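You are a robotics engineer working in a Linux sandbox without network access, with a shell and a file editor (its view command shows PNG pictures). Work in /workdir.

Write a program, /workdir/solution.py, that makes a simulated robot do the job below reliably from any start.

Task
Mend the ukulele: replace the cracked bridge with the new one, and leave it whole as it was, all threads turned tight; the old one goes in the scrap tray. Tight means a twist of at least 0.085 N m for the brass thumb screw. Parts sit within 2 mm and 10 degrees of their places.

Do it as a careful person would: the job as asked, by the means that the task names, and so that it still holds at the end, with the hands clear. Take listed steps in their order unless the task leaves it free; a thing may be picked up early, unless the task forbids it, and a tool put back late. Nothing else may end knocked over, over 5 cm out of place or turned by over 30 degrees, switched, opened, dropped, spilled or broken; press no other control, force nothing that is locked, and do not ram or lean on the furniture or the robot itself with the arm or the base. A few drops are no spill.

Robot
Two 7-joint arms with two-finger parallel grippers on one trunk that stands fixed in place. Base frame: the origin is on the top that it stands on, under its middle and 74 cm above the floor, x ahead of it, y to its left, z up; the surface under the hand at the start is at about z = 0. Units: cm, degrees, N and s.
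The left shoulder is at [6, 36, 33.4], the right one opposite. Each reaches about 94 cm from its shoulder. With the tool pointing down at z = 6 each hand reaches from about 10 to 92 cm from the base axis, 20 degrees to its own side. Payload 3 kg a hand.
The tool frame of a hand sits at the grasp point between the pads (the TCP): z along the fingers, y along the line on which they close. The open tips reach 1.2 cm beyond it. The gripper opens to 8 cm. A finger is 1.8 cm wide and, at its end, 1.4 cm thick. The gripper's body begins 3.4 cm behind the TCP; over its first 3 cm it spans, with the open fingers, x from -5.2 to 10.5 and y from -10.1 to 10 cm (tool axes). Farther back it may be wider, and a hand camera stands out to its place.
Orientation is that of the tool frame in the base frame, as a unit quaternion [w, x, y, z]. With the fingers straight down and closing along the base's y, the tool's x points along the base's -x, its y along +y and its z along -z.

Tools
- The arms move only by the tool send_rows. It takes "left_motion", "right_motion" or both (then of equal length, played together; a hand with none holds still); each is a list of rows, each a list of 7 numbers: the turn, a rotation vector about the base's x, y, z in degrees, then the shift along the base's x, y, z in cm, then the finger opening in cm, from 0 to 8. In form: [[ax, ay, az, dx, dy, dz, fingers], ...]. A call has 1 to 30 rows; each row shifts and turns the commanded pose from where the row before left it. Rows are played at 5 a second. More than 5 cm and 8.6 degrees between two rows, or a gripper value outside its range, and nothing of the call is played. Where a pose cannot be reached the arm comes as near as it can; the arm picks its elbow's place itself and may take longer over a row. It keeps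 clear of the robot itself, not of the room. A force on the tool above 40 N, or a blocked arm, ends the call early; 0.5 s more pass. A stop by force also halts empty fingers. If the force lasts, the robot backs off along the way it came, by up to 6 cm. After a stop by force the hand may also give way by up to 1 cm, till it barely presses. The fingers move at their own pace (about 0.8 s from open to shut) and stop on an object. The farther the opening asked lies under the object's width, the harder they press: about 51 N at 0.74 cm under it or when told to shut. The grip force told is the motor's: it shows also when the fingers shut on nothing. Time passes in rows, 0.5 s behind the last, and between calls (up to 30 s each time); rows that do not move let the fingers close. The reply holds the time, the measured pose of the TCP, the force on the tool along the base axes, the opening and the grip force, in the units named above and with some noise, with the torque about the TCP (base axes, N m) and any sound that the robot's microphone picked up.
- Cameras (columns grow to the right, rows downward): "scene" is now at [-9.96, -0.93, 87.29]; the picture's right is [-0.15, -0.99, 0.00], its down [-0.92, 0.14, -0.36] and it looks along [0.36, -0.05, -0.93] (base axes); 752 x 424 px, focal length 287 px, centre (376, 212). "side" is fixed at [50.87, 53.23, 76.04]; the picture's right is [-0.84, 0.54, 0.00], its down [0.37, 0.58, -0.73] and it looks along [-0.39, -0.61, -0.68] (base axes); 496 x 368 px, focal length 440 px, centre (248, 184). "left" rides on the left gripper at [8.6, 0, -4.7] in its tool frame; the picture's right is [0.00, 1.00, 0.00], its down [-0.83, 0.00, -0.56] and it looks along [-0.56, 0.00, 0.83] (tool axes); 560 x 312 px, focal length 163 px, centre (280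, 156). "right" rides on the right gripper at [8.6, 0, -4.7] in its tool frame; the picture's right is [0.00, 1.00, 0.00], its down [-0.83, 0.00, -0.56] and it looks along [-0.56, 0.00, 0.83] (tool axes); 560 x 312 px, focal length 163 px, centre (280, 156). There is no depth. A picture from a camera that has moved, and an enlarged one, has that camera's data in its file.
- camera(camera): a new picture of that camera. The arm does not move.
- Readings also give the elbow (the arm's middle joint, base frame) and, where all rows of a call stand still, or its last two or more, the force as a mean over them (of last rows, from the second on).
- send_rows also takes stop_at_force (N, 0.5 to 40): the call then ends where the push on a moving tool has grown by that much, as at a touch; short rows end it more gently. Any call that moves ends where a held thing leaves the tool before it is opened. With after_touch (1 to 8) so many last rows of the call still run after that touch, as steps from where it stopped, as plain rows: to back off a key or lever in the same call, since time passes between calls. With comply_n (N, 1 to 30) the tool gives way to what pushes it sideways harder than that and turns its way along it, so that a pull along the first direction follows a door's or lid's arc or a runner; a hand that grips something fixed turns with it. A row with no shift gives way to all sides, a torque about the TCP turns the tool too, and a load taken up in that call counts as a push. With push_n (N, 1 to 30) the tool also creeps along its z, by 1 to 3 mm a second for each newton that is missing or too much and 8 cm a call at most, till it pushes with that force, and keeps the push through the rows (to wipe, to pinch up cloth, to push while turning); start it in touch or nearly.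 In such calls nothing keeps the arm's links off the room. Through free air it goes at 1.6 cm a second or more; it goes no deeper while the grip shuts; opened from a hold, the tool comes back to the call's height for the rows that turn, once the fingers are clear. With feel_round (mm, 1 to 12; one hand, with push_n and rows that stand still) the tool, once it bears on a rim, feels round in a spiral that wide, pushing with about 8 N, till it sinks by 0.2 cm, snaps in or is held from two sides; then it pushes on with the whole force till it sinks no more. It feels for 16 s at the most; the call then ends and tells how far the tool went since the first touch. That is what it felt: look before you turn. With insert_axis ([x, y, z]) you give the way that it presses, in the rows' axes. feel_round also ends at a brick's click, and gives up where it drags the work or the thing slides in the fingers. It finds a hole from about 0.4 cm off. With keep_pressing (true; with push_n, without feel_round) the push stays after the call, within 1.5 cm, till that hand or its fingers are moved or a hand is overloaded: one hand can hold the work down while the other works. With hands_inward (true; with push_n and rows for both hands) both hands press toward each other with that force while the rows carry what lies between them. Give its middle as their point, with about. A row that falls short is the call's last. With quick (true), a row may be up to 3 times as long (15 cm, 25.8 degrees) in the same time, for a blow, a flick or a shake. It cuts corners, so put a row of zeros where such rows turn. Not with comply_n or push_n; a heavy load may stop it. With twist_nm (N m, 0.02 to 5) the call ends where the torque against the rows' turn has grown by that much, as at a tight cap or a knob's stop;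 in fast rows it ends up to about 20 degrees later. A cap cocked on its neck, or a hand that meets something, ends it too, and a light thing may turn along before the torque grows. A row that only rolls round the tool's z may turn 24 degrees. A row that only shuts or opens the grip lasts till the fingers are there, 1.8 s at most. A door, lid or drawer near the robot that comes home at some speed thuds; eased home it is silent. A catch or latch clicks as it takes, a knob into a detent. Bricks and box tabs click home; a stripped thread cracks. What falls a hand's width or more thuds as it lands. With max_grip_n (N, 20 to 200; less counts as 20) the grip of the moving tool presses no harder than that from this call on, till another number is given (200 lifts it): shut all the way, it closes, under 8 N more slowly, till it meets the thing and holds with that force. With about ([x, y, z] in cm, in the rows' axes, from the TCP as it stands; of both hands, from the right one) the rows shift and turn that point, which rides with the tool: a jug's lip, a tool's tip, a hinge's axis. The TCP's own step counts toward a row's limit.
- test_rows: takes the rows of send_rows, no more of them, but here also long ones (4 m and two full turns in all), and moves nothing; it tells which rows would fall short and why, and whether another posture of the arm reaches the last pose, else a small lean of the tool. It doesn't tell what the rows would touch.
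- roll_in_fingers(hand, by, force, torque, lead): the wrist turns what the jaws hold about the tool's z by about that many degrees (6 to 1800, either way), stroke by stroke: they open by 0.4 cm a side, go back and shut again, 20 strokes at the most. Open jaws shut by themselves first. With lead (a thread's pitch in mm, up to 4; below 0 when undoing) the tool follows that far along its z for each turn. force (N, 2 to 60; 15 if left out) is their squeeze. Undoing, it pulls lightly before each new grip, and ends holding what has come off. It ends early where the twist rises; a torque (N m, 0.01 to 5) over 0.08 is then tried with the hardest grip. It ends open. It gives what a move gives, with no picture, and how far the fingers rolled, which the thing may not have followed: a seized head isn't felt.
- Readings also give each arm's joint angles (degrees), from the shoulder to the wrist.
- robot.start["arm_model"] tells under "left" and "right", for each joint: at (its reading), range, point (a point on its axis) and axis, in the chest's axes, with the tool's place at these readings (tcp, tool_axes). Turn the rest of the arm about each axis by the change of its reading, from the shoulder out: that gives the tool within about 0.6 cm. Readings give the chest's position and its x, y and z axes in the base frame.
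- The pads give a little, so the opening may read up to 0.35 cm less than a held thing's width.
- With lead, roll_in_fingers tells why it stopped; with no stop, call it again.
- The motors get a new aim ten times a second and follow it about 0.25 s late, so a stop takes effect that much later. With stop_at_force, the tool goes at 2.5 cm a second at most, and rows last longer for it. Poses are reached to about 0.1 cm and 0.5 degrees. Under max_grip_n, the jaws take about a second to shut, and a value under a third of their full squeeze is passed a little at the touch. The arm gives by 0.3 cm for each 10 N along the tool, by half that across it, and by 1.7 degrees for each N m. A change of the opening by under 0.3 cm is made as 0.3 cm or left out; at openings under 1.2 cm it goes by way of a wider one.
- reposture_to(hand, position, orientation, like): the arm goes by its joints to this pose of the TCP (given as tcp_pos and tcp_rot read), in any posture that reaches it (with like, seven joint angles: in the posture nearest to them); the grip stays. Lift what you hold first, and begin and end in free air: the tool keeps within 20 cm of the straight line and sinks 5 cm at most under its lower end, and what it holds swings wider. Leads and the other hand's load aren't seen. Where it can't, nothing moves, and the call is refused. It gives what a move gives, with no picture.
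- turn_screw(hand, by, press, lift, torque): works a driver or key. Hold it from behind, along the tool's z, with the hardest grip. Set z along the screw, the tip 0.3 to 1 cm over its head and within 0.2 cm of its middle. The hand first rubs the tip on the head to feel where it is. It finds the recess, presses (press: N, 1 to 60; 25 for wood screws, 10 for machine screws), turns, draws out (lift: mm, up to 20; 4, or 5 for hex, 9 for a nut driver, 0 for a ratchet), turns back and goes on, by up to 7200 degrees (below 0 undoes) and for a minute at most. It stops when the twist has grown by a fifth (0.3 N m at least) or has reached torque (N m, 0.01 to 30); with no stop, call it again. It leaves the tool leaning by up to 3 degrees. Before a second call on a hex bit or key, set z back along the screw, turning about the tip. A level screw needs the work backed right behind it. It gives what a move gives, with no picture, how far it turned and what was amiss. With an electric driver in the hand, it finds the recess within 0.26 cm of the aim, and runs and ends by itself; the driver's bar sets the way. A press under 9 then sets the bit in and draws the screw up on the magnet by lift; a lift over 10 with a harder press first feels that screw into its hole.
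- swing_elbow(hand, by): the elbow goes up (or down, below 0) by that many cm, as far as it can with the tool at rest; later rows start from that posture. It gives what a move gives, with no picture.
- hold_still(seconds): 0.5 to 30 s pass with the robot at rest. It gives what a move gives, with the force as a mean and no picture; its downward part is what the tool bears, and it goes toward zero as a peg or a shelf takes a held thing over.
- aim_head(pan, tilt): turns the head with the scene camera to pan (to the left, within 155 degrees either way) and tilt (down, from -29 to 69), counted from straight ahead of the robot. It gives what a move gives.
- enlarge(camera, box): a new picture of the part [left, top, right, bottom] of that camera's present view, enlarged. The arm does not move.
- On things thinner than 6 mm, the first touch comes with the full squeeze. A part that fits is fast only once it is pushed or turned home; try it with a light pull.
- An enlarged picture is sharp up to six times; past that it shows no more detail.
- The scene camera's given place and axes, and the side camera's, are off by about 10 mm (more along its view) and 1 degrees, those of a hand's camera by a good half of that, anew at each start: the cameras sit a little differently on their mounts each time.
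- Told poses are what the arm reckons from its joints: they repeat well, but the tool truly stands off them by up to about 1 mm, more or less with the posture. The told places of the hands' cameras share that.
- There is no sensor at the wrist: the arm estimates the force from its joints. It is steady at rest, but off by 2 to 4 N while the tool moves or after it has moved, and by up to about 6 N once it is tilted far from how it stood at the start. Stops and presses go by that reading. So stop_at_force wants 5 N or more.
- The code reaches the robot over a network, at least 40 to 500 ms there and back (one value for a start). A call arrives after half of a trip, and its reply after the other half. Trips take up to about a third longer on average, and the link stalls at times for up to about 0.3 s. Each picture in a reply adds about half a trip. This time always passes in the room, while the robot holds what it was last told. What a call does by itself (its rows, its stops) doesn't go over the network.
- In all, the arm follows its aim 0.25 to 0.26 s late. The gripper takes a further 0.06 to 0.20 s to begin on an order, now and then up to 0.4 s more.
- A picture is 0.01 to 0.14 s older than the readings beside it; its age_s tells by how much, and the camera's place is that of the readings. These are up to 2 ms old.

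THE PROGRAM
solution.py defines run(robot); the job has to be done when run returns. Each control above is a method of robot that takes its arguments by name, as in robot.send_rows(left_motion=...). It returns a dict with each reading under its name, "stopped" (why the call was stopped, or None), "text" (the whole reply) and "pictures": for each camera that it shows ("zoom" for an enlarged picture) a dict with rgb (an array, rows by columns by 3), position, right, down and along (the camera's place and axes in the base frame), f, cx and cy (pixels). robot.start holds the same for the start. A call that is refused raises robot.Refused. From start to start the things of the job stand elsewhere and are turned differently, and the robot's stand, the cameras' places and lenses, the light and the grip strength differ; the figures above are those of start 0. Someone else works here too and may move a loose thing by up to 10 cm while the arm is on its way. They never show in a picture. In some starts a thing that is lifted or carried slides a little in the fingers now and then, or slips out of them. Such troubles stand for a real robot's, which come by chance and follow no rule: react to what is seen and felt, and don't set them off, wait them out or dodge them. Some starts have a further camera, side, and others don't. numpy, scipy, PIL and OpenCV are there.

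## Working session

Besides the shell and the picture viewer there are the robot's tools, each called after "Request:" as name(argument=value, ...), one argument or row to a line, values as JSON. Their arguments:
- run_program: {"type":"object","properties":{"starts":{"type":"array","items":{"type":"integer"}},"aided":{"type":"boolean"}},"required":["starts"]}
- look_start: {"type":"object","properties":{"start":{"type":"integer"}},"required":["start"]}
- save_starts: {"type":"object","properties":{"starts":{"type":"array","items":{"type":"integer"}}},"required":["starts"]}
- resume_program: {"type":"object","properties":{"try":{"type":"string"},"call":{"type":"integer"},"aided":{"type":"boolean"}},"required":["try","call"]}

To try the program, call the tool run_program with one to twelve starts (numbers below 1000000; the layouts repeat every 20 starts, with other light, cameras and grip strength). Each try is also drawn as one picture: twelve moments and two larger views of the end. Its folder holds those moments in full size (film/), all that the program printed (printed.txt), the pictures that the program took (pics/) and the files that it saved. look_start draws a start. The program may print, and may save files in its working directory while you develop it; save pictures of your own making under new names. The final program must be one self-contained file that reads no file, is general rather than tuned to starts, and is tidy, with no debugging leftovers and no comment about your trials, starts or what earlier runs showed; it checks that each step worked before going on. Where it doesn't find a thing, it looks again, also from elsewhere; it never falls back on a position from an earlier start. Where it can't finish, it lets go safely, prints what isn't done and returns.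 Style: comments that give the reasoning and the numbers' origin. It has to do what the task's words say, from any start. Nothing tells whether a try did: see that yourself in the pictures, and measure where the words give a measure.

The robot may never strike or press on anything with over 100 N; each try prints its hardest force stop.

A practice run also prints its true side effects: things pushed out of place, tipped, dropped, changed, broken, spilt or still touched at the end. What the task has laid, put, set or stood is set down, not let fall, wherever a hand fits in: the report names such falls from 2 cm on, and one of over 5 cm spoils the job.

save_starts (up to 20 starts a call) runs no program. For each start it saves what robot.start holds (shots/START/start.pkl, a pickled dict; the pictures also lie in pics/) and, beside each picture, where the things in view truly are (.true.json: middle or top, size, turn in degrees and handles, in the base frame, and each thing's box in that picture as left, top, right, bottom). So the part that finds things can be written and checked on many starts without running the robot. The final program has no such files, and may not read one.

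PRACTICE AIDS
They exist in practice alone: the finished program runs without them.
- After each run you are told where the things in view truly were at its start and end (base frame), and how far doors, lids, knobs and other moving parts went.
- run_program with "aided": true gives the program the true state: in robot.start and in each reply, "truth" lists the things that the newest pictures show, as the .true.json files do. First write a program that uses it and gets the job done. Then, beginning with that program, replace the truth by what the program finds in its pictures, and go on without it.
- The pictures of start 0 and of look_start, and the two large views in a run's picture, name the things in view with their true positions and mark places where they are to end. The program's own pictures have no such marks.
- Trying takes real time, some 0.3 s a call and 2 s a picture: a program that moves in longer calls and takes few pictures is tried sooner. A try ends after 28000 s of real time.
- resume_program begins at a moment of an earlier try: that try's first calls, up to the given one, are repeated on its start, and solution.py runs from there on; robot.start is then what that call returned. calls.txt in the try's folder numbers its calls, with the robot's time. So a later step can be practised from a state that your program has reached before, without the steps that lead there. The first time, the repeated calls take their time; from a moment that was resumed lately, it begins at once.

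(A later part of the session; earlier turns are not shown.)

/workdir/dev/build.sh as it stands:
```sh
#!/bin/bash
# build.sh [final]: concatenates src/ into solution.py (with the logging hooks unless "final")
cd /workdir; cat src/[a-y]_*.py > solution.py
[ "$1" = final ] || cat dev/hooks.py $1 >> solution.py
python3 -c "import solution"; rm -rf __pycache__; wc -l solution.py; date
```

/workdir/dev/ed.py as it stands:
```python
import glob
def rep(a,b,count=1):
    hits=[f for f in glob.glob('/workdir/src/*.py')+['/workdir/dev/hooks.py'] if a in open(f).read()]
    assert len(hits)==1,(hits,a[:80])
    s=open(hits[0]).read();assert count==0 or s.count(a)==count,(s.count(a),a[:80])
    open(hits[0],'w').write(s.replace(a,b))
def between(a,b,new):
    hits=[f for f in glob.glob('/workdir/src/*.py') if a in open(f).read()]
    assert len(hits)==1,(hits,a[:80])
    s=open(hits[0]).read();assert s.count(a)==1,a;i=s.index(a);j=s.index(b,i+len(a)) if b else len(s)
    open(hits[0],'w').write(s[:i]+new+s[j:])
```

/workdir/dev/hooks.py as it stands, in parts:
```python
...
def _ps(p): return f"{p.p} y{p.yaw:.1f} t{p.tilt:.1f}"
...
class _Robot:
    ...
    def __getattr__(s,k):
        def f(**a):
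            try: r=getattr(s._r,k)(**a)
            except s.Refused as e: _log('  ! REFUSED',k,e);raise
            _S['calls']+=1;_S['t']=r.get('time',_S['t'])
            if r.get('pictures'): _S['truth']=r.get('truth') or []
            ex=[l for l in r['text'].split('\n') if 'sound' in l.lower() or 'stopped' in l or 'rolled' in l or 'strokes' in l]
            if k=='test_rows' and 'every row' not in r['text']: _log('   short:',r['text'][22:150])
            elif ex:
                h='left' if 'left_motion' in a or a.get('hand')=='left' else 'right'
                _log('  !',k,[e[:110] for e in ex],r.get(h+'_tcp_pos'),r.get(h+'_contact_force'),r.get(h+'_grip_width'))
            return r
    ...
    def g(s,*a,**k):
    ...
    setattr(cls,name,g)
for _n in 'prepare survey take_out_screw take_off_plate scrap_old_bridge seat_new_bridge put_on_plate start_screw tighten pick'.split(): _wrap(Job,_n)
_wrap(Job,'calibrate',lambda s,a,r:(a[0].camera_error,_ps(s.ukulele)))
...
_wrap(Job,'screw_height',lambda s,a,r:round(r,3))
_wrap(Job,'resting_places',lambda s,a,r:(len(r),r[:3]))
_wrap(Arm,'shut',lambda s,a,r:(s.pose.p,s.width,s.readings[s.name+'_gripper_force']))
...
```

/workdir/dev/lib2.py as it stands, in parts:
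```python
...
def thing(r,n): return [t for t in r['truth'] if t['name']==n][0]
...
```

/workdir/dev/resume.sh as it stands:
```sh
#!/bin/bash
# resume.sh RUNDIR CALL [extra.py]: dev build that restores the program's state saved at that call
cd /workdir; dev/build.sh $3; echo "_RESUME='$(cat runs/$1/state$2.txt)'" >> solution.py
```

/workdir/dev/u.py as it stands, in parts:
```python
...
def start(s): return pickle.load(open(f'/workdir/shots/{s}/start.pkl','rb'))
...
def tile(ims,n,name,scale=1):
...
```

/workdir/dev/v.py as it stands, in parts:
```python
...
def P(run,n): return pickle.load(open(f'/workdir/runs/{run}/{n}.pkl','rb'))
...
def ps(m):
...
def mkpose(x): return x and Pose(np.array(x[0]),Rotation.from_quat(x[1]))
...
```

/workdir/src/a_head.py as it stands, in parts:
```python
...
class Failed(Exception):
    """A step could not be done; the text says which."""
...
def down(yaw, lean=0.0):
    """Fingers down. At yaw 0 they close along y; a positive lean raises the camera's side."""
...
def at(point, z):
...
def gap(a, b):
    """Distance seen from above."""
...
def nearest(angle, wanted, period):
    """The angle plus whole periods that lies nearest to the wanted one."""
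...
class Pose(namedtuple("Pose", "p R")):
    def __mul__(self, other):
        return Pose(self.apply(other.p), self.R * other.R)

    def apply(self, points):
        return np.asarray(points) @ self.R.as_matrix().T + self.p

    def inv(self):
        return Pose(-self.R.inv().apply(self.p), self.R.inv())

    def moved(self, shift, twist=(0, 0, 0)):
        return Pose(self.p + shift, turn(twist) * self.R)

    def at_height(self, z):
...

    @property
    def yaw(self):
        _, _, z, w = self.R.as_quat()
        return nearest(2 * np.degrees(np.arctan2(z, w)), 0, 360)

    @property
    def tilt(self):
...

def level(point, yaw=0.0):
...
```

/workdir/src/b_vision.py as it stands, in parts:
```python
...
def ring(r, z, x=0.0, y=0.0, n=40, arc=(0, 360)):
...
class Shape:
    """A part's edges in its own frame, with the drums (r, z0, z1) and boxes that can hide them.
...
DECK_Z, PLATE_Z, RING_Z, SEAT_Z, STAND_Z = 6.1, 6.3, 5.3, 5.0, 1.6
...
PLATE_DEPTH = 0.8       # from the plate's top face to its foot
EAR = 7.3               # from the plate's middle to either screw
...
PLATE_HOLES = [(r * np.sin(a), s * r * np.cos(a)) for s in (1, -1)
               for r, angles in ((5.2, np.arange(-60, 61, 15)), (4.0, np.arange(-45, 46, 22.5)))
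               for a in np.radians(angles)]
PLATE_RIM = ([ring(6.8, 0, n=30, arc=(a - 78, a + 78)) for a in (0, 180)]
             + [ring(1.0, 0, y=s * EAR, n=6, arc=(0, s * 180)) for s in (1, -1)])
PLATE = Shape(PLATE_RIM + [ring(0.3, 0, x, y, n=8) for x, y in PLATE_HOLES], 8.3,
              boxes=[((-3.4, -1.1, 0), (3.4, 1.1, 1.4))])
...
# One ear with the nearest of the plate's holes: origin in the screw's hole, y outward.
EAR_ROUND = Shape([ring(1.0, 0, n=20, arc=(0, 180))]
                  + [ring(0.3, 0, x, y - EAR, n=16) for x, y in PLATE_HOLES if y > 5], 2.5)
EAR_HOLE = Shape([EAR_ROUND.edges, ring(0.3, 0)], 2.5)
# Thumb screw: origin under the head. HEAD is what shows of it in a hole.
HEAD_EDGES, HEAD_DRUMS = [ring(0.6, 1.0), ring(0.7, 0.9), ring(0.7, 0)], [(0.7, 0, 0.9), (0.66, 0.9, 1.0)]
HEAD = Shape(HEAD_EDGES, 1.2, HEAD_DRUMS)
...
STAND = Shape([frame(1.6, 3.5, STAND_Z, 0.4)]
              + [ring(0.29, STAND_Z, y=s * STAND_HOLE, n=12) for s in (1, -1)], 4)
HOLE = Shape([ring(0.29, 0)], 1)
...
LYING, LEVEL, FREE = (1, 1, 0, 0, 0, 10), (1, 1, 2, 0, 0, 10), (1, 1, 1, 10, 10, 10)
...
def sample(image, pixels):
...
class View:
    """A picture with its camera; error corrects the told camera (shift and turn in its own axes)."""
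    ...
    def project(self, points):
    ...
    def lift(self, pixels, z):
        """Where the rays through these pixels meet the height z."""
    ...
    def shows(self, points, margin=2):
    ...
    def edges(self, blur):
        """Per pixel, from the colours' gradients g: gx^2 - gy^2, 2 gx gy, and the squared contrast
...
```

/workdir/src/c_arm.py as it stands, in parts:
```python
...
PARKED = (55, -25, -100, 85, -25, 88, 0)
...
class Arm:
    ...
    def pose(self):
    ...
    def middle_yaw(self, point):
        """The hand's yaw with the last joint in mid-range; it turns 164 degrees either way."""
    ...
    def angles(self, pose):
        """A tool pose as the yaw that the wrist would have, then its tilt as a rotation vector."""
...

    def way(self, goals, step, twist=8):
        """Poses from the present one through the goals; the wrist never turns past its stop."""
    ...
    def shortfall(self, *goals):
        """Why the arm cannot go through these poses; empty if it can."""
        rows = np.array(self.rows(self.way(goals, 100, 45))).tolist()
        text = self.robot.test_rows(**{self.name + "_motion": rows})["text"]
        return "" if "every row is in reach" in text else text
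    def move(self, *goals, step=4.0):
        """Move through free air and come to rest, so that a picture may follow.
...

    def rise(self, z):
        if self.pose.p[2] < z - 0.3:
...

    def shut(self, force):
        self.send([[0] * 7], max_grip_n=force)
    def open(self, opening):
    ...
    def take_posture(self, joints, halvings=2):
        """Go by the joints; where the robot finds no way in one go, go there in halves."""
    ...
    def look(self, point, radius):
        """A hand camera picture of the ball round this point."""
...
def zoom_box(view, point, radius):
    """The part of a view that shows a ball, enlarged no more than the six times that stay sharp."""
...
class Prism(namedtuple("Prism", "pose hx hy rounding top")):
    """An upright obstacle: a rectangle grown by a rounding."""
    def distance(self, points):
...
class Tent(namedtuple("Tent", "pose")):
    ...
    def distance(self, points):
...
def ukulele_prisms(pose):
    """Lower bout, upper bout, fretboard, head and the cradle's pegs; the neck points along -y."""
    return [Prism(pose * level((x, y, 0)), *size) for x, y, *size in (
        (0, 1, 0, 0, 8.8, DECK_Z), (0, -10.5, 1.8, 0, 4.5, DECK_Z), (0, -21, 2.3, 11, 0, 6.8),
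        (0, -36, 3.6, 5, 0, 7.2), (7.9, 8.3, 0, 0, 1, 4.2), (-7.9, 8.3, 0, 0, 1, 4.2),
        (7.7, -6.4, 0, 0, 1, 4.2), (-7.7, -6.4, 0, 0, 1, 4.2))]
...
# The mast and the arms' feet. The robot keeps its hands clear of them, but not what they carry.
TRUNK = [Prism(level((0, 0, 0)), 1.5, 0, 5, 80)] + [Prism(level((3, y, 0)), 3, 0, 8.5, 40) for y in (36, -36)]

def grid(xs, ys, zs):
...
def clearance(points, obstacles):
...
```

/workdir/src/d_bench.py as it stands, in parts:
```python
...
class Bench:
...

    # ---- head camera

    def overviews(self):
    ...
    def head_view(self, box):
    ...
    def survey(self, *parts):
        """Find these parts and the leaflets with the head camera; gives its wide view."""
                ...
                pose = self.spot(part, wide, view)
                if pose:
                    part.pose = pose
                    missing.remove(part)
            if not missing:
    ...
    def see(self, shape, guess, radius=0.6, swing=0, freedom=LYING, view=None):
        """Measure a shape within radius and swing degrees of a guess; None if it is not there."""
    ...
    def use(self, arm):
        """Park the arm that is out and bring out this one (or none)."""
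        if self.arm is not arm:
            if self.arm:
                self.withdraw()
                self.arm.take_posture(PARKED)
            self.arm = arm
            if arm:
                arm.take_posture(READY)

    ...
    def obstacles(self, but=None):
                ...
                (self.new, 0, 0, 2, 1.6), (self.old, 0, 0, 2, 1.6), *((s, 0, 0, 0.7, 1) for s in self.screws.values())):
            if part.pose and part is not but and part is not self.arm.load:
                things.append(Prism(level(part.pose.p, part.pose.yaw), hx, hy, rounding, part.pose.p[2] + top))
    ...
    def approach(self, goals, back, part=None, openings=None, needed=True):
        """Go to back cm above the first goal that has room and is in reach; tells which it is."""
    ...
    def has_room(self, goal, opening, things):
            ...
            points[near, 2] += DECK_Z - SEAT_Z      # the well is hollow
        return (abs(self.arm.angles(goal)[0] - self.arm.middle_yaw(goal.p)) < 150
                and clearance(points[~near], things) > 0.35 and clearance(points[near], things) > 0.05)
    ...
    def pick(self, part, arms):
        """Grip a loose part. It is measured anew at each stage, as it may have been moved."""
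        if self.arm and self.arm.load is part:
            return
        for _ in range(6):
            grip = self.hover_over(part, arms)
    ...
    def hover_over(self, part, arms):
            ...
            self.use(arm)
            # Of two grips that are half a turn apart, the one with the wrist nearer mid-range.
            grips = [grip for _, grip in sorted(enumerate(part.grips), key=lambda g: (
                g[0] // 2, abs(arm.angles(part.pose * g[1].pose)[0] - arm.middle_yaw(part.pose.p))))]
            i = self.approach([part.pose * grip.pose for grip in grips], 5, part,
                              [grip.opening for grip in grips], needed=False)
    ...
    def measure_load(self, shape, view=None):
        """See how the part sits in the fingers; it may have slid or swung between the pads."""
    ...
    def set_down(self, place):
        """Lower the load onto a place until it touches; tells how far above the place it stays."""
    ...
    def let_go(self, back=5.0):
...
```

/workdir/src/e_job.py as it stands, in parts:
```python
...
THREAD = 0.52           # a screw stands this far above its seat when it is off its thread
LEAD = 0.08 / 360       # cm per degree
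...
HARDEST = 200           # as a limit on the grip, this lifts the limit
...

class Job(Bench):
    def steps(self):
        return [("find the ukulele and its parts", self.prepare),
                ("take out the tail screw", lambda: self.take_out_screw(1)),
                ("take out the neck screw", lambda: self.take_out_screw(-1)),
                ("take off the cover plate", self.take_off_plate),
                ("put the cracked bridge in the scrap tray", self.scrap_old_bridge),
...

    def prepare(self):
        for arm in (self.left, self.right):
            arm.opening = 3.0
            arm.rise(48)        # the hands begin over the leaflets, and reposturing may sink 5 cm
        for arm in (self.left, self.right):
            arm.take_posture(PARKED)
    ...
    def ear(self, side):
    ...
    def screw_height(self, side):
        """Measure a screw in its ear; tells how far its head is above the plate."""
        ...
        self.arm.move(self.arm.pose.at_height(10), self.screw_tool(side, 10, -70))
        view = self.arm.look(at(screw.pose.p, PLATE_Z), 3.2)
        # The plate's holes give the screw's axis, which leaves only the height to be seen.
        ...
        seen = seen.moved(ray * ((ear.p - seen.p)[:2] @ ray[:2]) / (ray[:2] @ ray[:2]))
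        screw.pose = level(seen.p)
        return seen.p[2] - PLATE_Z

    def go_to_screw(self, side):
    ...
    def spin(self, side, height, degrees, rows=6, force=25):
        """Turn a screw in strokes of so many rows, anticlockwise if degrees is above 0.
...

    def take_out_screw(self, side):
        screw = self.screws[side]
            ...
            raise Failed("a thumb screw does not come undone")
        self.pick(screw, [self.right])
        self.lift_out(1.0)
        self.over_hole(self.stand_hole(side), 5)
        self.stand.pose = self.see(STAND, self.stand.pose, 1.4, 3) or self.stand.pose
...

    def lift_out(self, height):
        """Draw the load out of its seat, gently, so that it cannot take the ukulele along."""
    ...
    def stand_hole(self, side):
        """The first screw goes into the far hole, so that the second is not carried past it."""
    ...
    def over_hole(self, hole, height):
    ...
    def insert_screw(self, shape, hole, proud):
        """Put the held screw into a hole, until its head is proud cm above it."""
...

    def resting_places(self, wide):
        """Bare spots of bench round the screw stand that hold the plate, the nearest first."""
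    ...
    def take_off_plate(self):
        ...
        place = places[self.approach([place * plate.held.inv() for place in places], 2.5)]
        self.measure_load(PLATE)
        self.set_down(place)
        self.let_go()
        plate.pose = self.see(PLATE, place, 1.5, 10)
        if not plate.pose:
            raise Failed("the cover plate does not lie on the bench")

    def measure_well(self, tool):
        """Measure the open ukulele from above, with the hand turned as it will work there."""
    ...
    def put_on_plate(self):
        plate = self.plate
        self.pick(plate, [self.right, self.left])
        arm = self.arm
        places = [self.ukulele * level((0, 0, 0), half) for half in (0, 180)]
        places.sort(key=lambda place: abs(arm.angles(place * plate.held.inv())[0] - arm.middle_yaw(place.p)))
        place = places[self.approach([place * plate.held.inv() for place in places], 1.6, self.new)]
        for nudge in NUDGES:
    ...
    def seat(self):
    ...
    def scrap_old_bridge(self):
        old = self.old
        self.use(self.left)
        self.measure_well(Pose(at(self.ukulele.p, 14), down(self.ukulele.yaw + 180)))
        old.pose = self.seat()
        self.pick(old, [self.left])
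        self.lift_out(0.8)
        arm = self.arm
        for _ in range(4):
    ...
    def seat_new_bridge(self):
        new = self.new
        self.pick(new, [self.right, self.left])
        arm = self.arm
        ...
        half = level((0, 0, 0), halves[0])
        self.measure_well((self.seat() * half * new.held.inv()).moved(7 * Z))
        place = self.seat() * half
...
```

```bash
cd /workdir/dev
cat > e6.py <<'E'
from ed import *
rep('''            arm.rise(48)        # the hands begin over the leaflets, and reposturing may sink 5 cm
''','''            # The hands begin over the leaflets and near the wall; reposturing swings wide and may sink.
            arm.move(arm.pose.at_height(max(38, arm.pose.p[2])), Pose(np.array([36, 26 * arm.side, 48]), down(0)))
''')
between('    def rise(self','    def shut','')
rep('''    def prepare(self):
''','''    def clear_the_view(self):
''')
rep('''            arm.take_posture(PARKED)
        view, seen''','''            arm.take_posture(PARKED)

    def prepare(self):
        view, seen''')
rep('''[("find the ukulele and''','''[("park the arms", self.clear_the_view),
                ("find the ukulele and''')
between('        view = self.arm.look(at(screw.pose.p, PLATE_Z), 3.2)','        screw.pose = level(seen.p)\n        return seen.p[2]','''        seen = self.see(HEAD, screw.pose, 0.8, freedom=LEVEL)
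        if not seen or gap(seen.p, self.ear(side).p) > 0.8:
            raise Failed("a thumb screw is not in its ear")
''')
between('EAR_ROUND = ','# Thumb screw:','''EAR_HOLE = Shape([ring(0.3, 0), ring(1.0, 0, n=20, arc=(0, 180))]
                 + [ring(0.3, 0, x, y - EAR, n=16) for x, y in PLATE_HOLES if y > 5], 2.5)
''')
rep('''        rows = np.array(self.rows(self.way(goals, 100, 45))).tolist()
''','''        ways = (self.way(goals, 4 * coarse, 8 * coarse) for coarse in (1, 1.3, 1.7, 2.5, 4, 10))
        rows = np.array(self.rows(next(way for way in ways if len(way) <= 31))).tolist()
''')
rep('''        if self.arm is not arm:
            if self.arm:
''','''        if self.arm is not arm:
            if self.load:
                raise Failed(f"the {self.load.name} is still in the hand")
            if self.arm:
''')
rep('''    # ---- head camera
''','''    @property
    def load(self):
        return self.arm and self.arm.load

    # ---- head camera
''')
rep('''        if self.arm and self.arm.load is part:
            return
''','')
rep('''                if pose:
                    part.pose = pose
''','''                if pose:    # every part looks the same after half a turn
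                    part.pose = level(pose.p, nearest(pose.yaw, (part.pose or pose).yaw, 180))
''')
rep('''            # Of two grips that are half a turn apart, the one with the wrist nearer mid-range.
            grips = [grip for _, grip in sorted(enumerate(part.grips), key=lambda g: (
                g[0] // 2, abs(arm.angles(part.pose * g[1].pose)[0] - arm.middle_yaw(part.pose.p))))]
''','''            # The grip of last time first. Else, of each pair, the one with the wrist nearer mid-range.
            grips = [grip for _, grip in sorted(enumerate(part.grips), key=lambda g: (
                g[1] is not part.grip, g[0] // 2, arm.strain(part.pose * g[1].pose)))]
''')
rep('''    def way(self, goals''','''    def strain(self, pose):
        """How far the wrist would be from mid-range."""
        return abs(self.angles(pose)[0] - self.middle_yaw(pose.p))

    def way(self, goals''')
rep('abs(self.arm.angles(goal)[0] - self.arm.middle_yaw(goal.p)) < 150','self.arm.strain(goal) < 150')
between('    def take_out_screw','    def lift_out','''    def undo_screw(self, side):
        self.screws[side].pose = level(self.ear(side).p)
        self.go_to_screw(side)
        height = self.screw_height(side)
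        self.spin(side, height, 180, rows=4, force=HARDEST)
        self.spin(side, height + 0.04, max(0, THREAD - 0.04 - height) / LEAD + 360)
        if self.screw_height(side) < THREAD - 0.1:
            raise Failed("a thumb screw does not come undone")

    def stow_screw(self, side):
        screw = self.screws[side]
        if not self.load:
            self.pick(screw, [self.right])
            self.lift_out(1.0)
        self.over_hole(self.stand_hole(side), 5)
        self.stand.pose = self.see(STAND, self.stand.pose, 1.4, 3) or self.stand.pose
        self.insert_screw(HOLE, self.stand_hole(side), 0)
        self.let_go()
        seen = self.see(HEAD, level(at(screw.pose.p, STAND_Z)))
        if not seen:
            raise Failed("a thumb screw does not stand in the stand")
        screw.pose = level(seen.p)

''')
rep('''                ("take out the tail screw", lambda: self.take_out_screw(1)),
                ("take out the neck screw", lambda: self.take_out_screw(-1)),
''','''                ("undo the tail screw", lambda: self.undo_screw(1)),
                ("put the tail screw in the stand", lambda: self.stow_screw(1)),
                ("undo the neck screw", lambda: self.undo_screw(-1)),
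                ("put the neck screw in the stand", lambda: self.stow_screw(-1)),
''')
rep("'prepare survey take_out_screw take_off_plate scrap_old_bridge seat_new_bridge put_on_plate start_screw tighten pick'","'survey pick'")
rep('''        self.pick(screw, [self.right])
        self.lift_out(1.4)
''','''        if not self.load:
            self.pick(screw, [self.right])
            self.lift_out(1.4)
''')
between('    def resting_places','        self.measure_load(PLATE)\n        self.set_down(place)','''    def resting_places(self):
        """Where the plate can lie on bare bench, clear of the new bridge; the nearest first."""
        wide = self.survey(self.new, self.tray)
        view = self.head_view(zoom_box(wide, self.stand.pose.p, 28))
        corner = at(self.stand.pose.p - 32, 0)
        bench = corner + grid(*[np.arange(0, 64, 0.25)] * 2, 0).reshape(256, 256, 3)
        a, b, total = np.moveaxis(sample(view.edges(1.0), view.project(bench)), -1, 0)
        bare = (np.hypot(a, b) < 0.8 * total) & view.shows(bench)
        room = 0.25 * cv2.distanceTransform(np.pad(bare, 1).astype(np.uint8), cv2.DIST_L2, 5)[1:-1, 1:-1]
        rim, things = np.vstack(PLATE_RIM)[:, :3], self.obstacles(but=self.plate) + TRUNK
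        things.append(Prism(self.new.pose, 0, 0, 4.5, 2))       # room for the fingers
        places = [level(at(spot, PLATE_DEPTH), self.ukulele.yaw + yaw)
                  for spot in bench[::4, ::4][room[::4, ::4] > 7.3] for yaw in (-120, -90, -105, -75, -60)]
        places = [place for place in sorted(places, key=lambda place: gap(place.p, self.ukulele.p))[:1500]
                  if sample(room, 4 * (place.apply(rim) - corner)[None]).min() > 0.5
                  and clearance(place.apply(rim), things) > 0.7]
        if not places:
            raise Failed("there is no room to lay the cover plate down")
        return places

    def take_off_plate(self):
        plate = self.plate
        if not self.load:
            self.rests = self.resting_places()
            self.pick(plate, [self.right])
            self.lift_out(1.2)
        place = self.rests[self.approach([place * plate.held.inv() for place in self.rests], 2.5)]
''')
rep('''        plate.pose = self.see(PLATE, place, 1.5, 10)
        if not plate.pose:
            raise Failed("the cover plate does not lie on the bench")
''','''        seen = self.see(PLATE, place, 1.5, 10)
        if not seen:
            raise Failed("the cover plate does not lie on the bench")
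        plate.pose = seen
''')
rep('part is not but and part is not self.arm.load','part is not but and part is not self.load')
rep('''        self.pick(plate, [self.right, self.left])
''','''        if not self.load:
            self.pick(plate, [self.right, self.left])
''')
rep('''        places.sort(key=lambda place: abs(arm.angles(place * plate.held.inv())[0] - arm.middle_yaw(place.p)))
''','')
rep('''        self.use(self.left)
        self.measure_well(Pose(at(self.ukulele.p, 14), down(self.ukulele.yaw + 180)))
        old.pose = self.seat()
        self.pick(old, [self.left])
        self.lift_out(0.8)
''','''        if not old.pose:
            self.use(self.left)
            self.measure_well(Pose(at(self.ukulele.p, 14), down(self.ukulele.yaw + 180)))
            old.pose = self.seat()
        if not self.load:
            self.pick(old, [self.left])
            self.lift_out(0.8)
''')
between('        self.pick(new, [self.right, self.left])','        self.measure_well((self.seat()','''        if not self.load:
            self.pick(new, [self.right, self.left])
        arm = self.arm
        half = min((level(0 * Z, yaw) for yaw in (0, 180)), key=lambda h: arm.strain(self.seat() * h * new.held.inv()))
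''')
rep('''class Job(Bench):
''','''class Job(Bench):
    rests = ()          # where the cover plate can be laid down

''')
rep("(len(r),r[:3]))","(len(r),[_ps(p) for p in r[:3]]))")
rep("or 'rolled' in l or 'strokes' in l]","or 'short' in l]")
E
python3 e6.py; cat > t6.py <<'E'
from v import *
import json
ims=[]
for run in ('017_start20','017_start23','017_start31','017_start28'):
    fs=sorted(glob.glob(f'/workdir/runs/{run}/o0*.pkl'));o=pickle.load(open([f for f in fs if int(f[-7:-4])>60][0],'rb'))
    class Rb: start=pickle.load(open('/workdir/shots/0/start.pkl','rb'))
    import base64,zlib
    st=[pickle.loads(zlib.decompress(base64.b64decode(open(f).read()))) for f in glob.glob(f'/workdir/runs/{run}/state*')];st=[s for s in st if 'take off' in s['name']][0]
    j=Job(Rb());j.ukulele=mkpose(st['uke']);j.leaflets=[mkpose(x) for x in st['leaf']]
    for p,x in zip([j.plate,j.new,j.old,j.stand,j.tray,j.screws[1],j.screws[-1]],st['parts']): p.pose=mkpose(x)
    v=View(o['view'],o['error']);j.survey=lambda *a:View(o['wide'],o['error']);j.head_view=lambda b:v
    t=time.process_time();R=j.resting_places();print(run,len(R),time.process_time()-t,[ps(p) for p in R[:3]])
    im=v.rgb.copy()
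    for p in R: cv2.circle(im,tuple(v.project(p.p).astype(int).tolist()),1,(0,255,0),-1)
    for q in v.project(R[0].apply(np.vstack(PLATE_RIM)[:,:3])): cv2.circle(im,tuple(q.astype(int).tolist()),1,(255,0,255),-1)
    ims.append(im)
tile(ims,2,'t')
E
python3 t6.py
```

```text
Traceback (most recent call last):
  File "/workdir/dev/t6.py", line 12, in <module>
    t=time.process_time();R=j.resting_places();print(run,len(R),time.process_time()-t,[ps(p) for p in R[:3]])
                            ~~~~~~~~~~~~~~~~^^
  File "/workdir/src/e_job.py", line 213, in resting_places
    raise Failed("there is no room to lay the cover plate down")
v.Failed: there is no room to lay the cover plate down
```

View /workdir/pics/t.png

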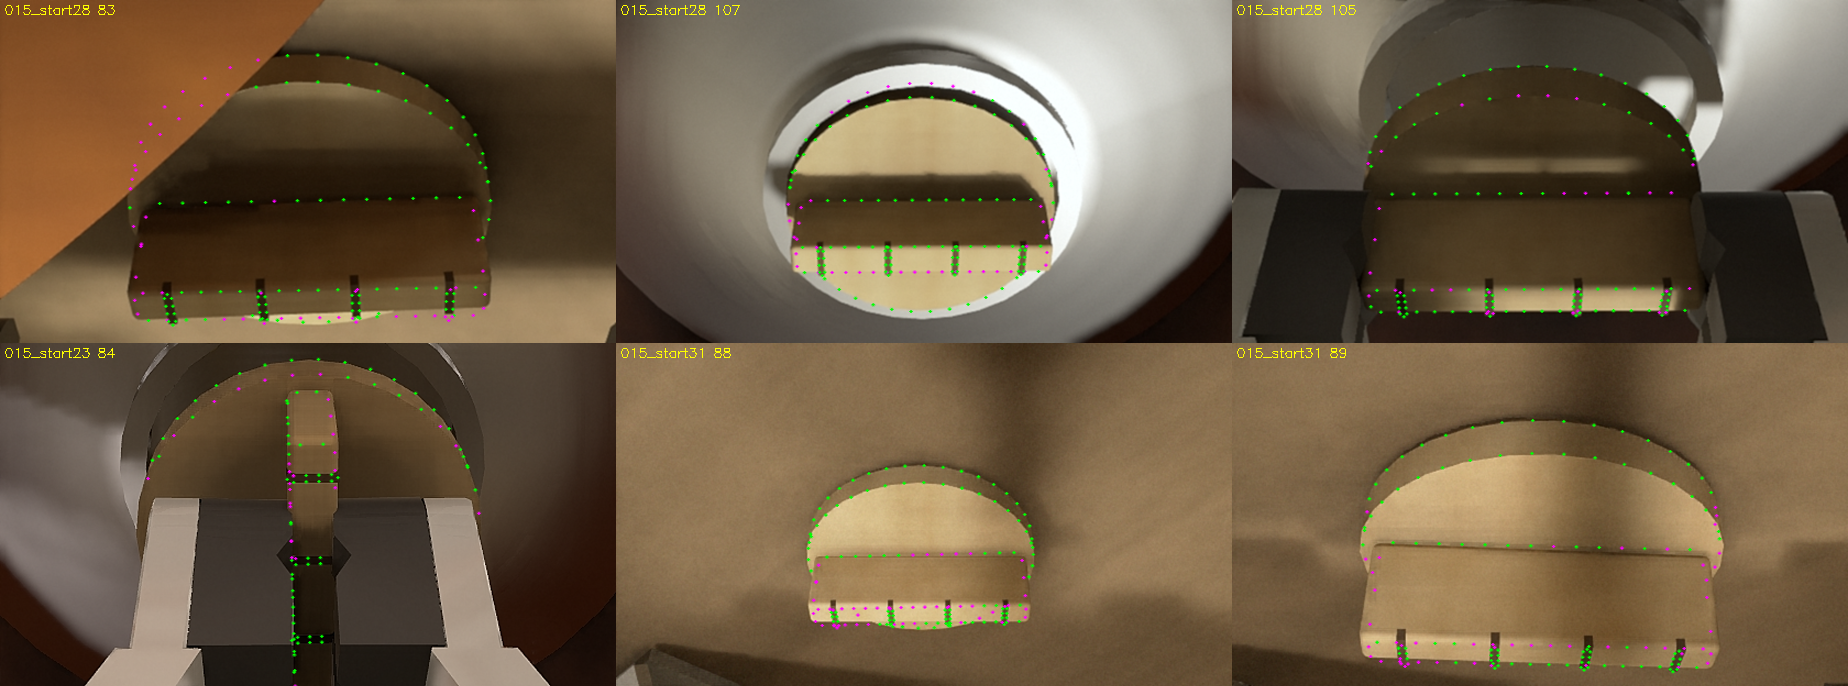

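```bash
cd /workdir/dev; ls ../runs/017_start20/o0* | head -5; sed -i 's/    t=time.process_time();R=j.resting_places()/    import inspect;sys.settrace(lambda f,e,a:(lambda f,e,a:e=="exception" and (print({k:f.f_locals[k].shape for k in ("room","bare")},f.f_locals["room"].max(),f.f_locals["bare"].mean()),cv2.imwrite("..\/pics\/t.png",cv2.resize(f.f_locals["bare"].astype(np.uint8)*255,None,fx=3,fy=3))) and None) if f.f_code.co_name=="resting_places" else None)\n&/' t6.py; python3 t6.py 2>&1 | tail -8
```

```text
../runs/017_start20/o001.pkl
../runs/017_start20/o023.pkl
../runs/017_start20/o068.pkl
../runs/017_start20/o073.pkl
../runs/017_start20/o078.pkl
Traceback (most recent call last):
  File "/workdir/dev/t6.py", line 13, in <module>
    t=time.process_time();R=j.resting_places();print(run,len(R),time.process_time()-t,[ps(p) for p in R[:3]])
                            ~~~~~~~~~~~~~~~~^^
  File "/workdir/src/e_job.py", line 199, in resting_places
    view = self.head_view(zoom_box(wide, self.stand.pose.p, 28))
           ^^^^
TypeError: 'bool' object is not callable
```

```bash
cd /workdir/dev; sed -i '/settrace/d' t6.py; python3 - <<'E' 2>&1 | tail
import sys
try: exec(open('t6.py').read())
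except Exception as e:
    L=e.__traceback__.tb_next.tb_next.tb_frame.f_locals
    print(L['room'].max(),L['bare'].mean(),(L['room']>7.3).sum())
    sp=L['bench'][L['room']==L['room'].max()][0];p=level(at(sp,.8),-90);print(sp,sample(L['room'],4*(p.apply(L['rim'])-L['corner'])[None]).min(),[round(o.distance(p.apply(L['rim'])).min(),1) for o in L['things']])
E
```

```text
8.242249 0.6092681884765625 110
[34.72  27.611  0.   ] 0.74973935 [np.float64(15.7), np.float64(30.3), np.float64(34.2), np.float64(54.5), np.float64(14.1), np.float64(21.8), np.float64(28.6), np.float64(33.6), np.float64(14.7), np.float64(47.5), np.float64(44.4), np.float64(53.4), np.float64(44.5), np.float64(11.5), np.float64(1.9), np.float64(12.9), np.float64(15.3), np.float64(31.4), np.float64(13.5), np.float64(54.5), np.float64(-0.6)]
```

```bash
cd /workdir/dev; sed -i "s/v=View(o\['view'\],o\['error'\])/v=View(o['wide'],o['error'])/; s/ims.append(im)/ims.append(cv2.resize(im[110:370,180:500],None,fx=2,fy=2))/" t6.py; python3 t6.py
```

```text
017_start20 280 0.524245816 ['[-2.03  13.361  0.8  ] yaw -120.3 tilt 0.0', '[-2.03  13.361  0.8  ] yaw -105.3 tilt 0.0', '[-2.03  13.361  0.8  ] yaw -60.3 tilt 0.0']
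017_start23 480 0.8077271860000002 ['[ 3.963 13.431  0.8  ] yaw -119.9 tilt 0.0', '[ 3.963 13.431  0.8  ] yaw -104.9 tilt 0.0', '[ 3.963 13.431  0.8  ] yaw -59.9 tilt 0.0']
017_start31 534 1.1413636840000003 ['[ 9.145 11.473  0.8  ] yaw -120.3 tilt 0.0', '[ 9.145 11.473  0.8  ] yaw -105.3 tilt 0.0', '[ 9.145 11.473  0.8  ] yaw -60.3 tilt 0.0']
017_start28 57 0.2460377509999998 ['[14.951  8.454  0.8  ] yaw -119.8 tilt 0.0', '[14.951  9.454  0.8  ] yaw -119.8 tilt 0.0', '[14.951  9.454  0.8  ] yaw -74.8 tilt 0.0']
```

View /workdir/pics/t.png

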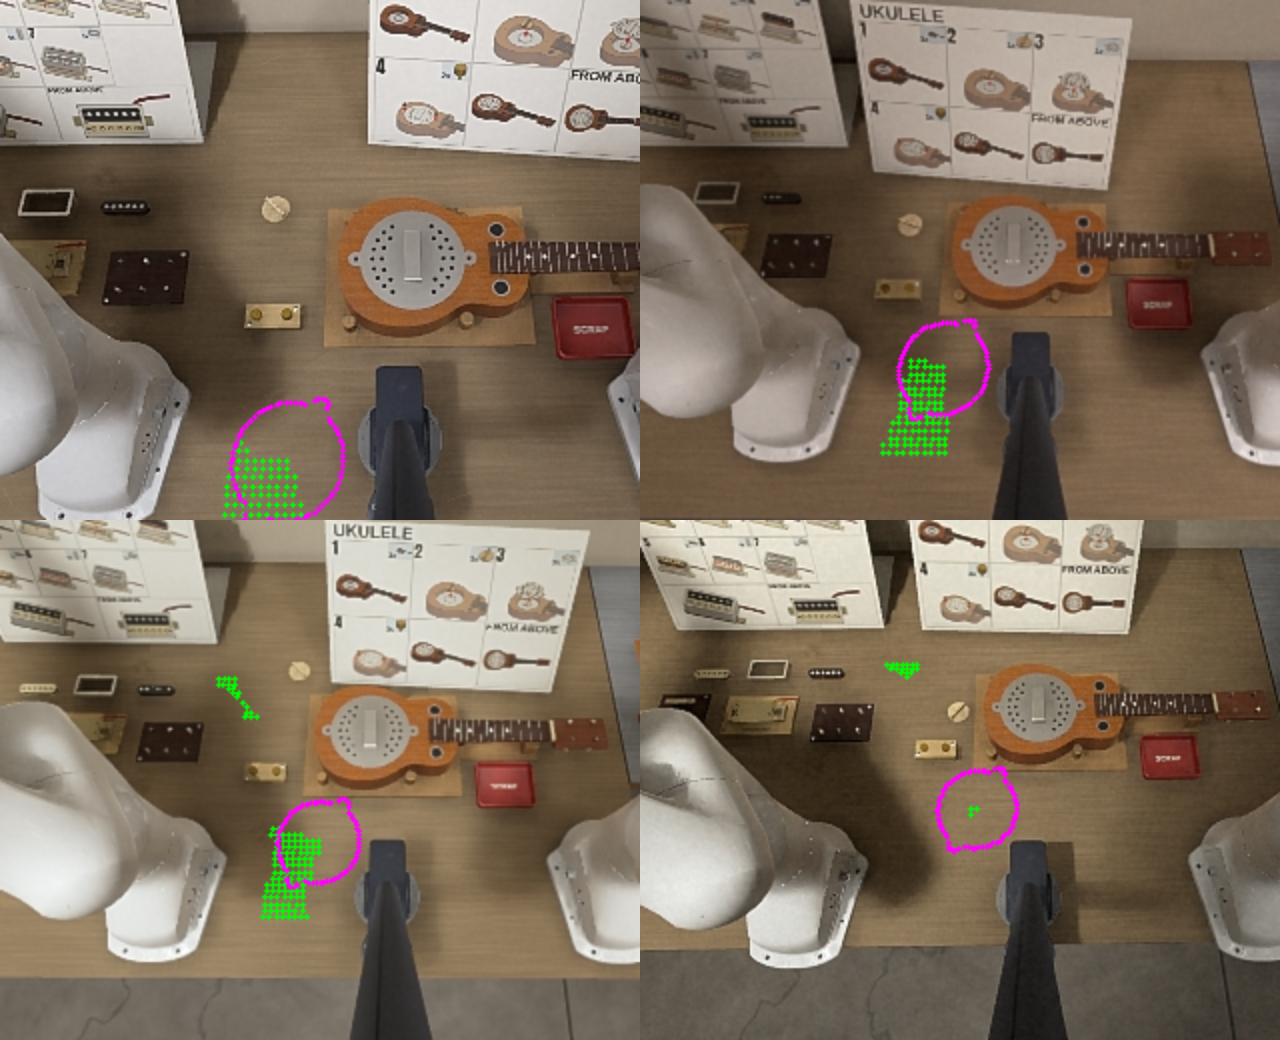

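```bash
cd /workdir/dev; cat > e7.py <<'E'
from ed import *
between('    def resting_places','    def take_off_plate','''    def resting_places(self):
        """Where the plate can lie: clear of all known things, and on bare bench near the ukulele.

        Other things show as edges of over 25 % contrast. A hard shadow does too, so a few cm of
        such edge only count against a place.
        """
        wide = self.survey(self.new, self.tray)
        view = self.head_view(zoom_box(wide, self.stand.pose.p, 28))
        bench = at(self.stand.pose.p, 0) + grid(*[np.arange(-32, 32, 0.25)] * 2, 0).reshape(256, 256, 3)
        a, b, total = np.moveaxis(sample(view.edges(1.0), view.project(bench)), -1, 0)
        edges = (np.hypot(a, b) > 0.93 * total) | ~view.shows(bench)
        footprint = cv2.getStructuringElement(cv2.MORPH_ELLIPSE, (61, 61))
        clutter = cv2.filter2D(edges / 8, -1, footprint)[::4, ::4]          # in cm: an edge is two cells wide
        spots = sorted(zip(bench[::4, ::4][clutter < 8], clutter[clutter < 8]),
                       key=lambda spot: gap(spot[0], self.ukulele.p) + 2 * spot[1])
        things = self.obstacles(but=self.plate) + TRUNK + [Prism(self.new.pose, 0, 0, 4.5, 2)]
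        rim = np.vstack(PLATE_RIM)[:, :3] - PLATE_DEPTH * Z
        places = [level(at(spot, PLATE_DEPTH), self.ukulele.yaw + yaw)
                  for spot, _ in spots[:500] for yaw in (-120, -90, -60)]
        places = [place for place in places if all(thing.distance(place.apply(rim)).min() > 0.8 for thing in things)]
        if not places:
            raise Failed("there is no room to lay the cover plate down")
        return places

''')
rep('''head and the cradle's pegs;''','''head, the cradle's board and pegs;''')
rep('''(0, -36, 3.6, 5, 0, 7.2), (7.9''','''(0, -36, 3.6, 5, 0, 7.2), (0, -2.5, 10.5, 15, 0, 0.5), (7.9''')
E
python3 e7.py; python3 t6.py; python3 - <<'E'
from v import *
o=P('017_start20','o068');v=View(o['wide'],o['error'])
print(v.lift(np.array([[325,346],[535,343],[329,208],[522,206]])/2+(180,110),0.3)-(22,-2,0))
E
```

```text
017_start20 731 1.682145629 ['[  2.97  -12.639   0.8  ] yaw -120.3 tilt 0.0', '[  2.97  -12.639   0.8  ] yaw -60.3 tilt 0.0', '[  2.97  -13.639   0.8  ] yaw -120.3 tilt 0.0']
017_start23 810 1.7840720970000006 ['[ 2.963 13.431  0.8  ] yaw -119.9 tilt 0.0', '[ 2.963 13.431  0.8  ] yaw -59.9 tilt 0.0', '[ 2.963 14.431  0.8  ] yaw -119.9 tilt 0.0']
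017_start31 572 1.2053551970000003 ['[ 8.145 11.473  0.8  ] yaw -120.3 tilt 0.0', '[ 8.145 11.473  0.8  ] yaw -60.3 tilt 0.0', '[ 8.145 12.473  0.8  ] yaw -120.3 tilt 0.0']
017_start28 603 1.6957493989999994 ['[12.951  9.454  0.8  ] yaw -119.8 tilt 0.0', '[12.951  9.454  0.8  ] yaw -59.8 tilt 0.0', '[12.951 10.454  0.8  ] yaw -119.8 tilt 0.0']
[[ -9.916  11.46    0.3  ]
 [ -9.508 -16.19    0.3  ]
 [ 10.042  11.724   0.3  ]
 [ 10.37  -16.073   0.3  ]]
```

View /workdir/pics/t.png

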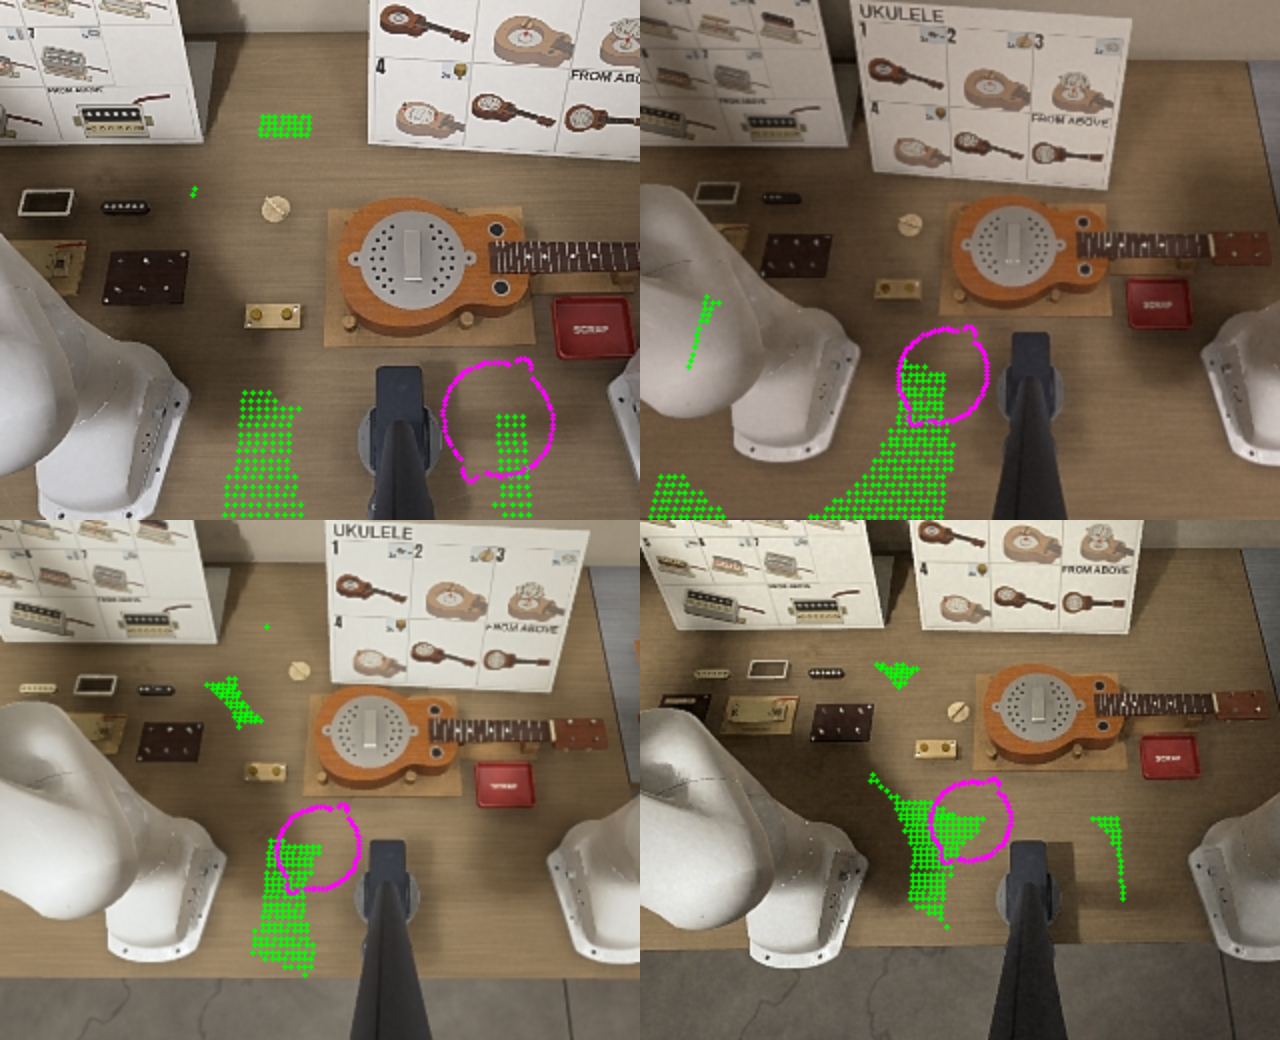

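```bash
cd /workdir/dev; cat > e8.py <<'E'
from ed import *
rep('(0, -2.5, 10.5, 15, 0, 0.5)','(0, -2.2, 10, 13.8, 0, 0.5)')
rep('1.5, 0, 5, 80','0.5, 0, 6, 80')
rep('gap(spot[0], self.ukulele.p) + 2','gap(spot[0], self.stand.pose.p) + 2')
rep('bare bench near the ukulele','bare bench near the screw stand')
rep('rim = np.vstack(PLATE_RIM)[:, :3] - PLATE_DEPTH * Z','rim = np.vstack(PLATE_RIM + [ring(3, 0, n=8)])[:, :3] - PLATE_DEPTH * Z')
rep('spots[:500] for yaw in (-120, -90, -60)','spots[:200] for yaw in (-120, -90, -60)')
E
python3 e8.py; python3 t6.py; ./build.sh
```

```text
017_start20 340 0.8696574129999999 ['[ 5.97  16.361  0.8  ] yaw -120.3 tilt 0.0', '[ 5.97  16.361  0.8  ] yaw -60.3 tilt 0.0', '[ 5.97  15.361  0.8  ] yaw -120.3 tilt 0.0']
017_start23 326 0.799953919 ['[ 4.963 18.431  0.8  ] yaw -89.9 tilt 0.0', '[ 4.963 18.431  0.8  ] yaw -59.9 tilt 0.0', '[ 4.963 17.431  0.8  ] yaw -89.9 tilt 0.0']
017_start31 220 0.6703475059999997 ['[11.145 19.473  0.8  ] yaw -60.3 tilt 0.0', '[10.145 19.473  0.8  ] yaw -90.3 tilt 0.0', '[10.145 19.473  0.8  ] yaw -60.3 tilt 0.0']
017_start28 309 0.5367207569999999 ['[15.951 16.454  0.8  ] yaw -119.8 tilt 0.0', '[15.951 16.454  0.8  ] yaw -59.8 tilt 0.0', '[15.951 15.454  0.8  ] yaw -119.8 tilt 0.0']
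1332 solution.py
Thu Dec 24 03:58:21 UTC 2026
```

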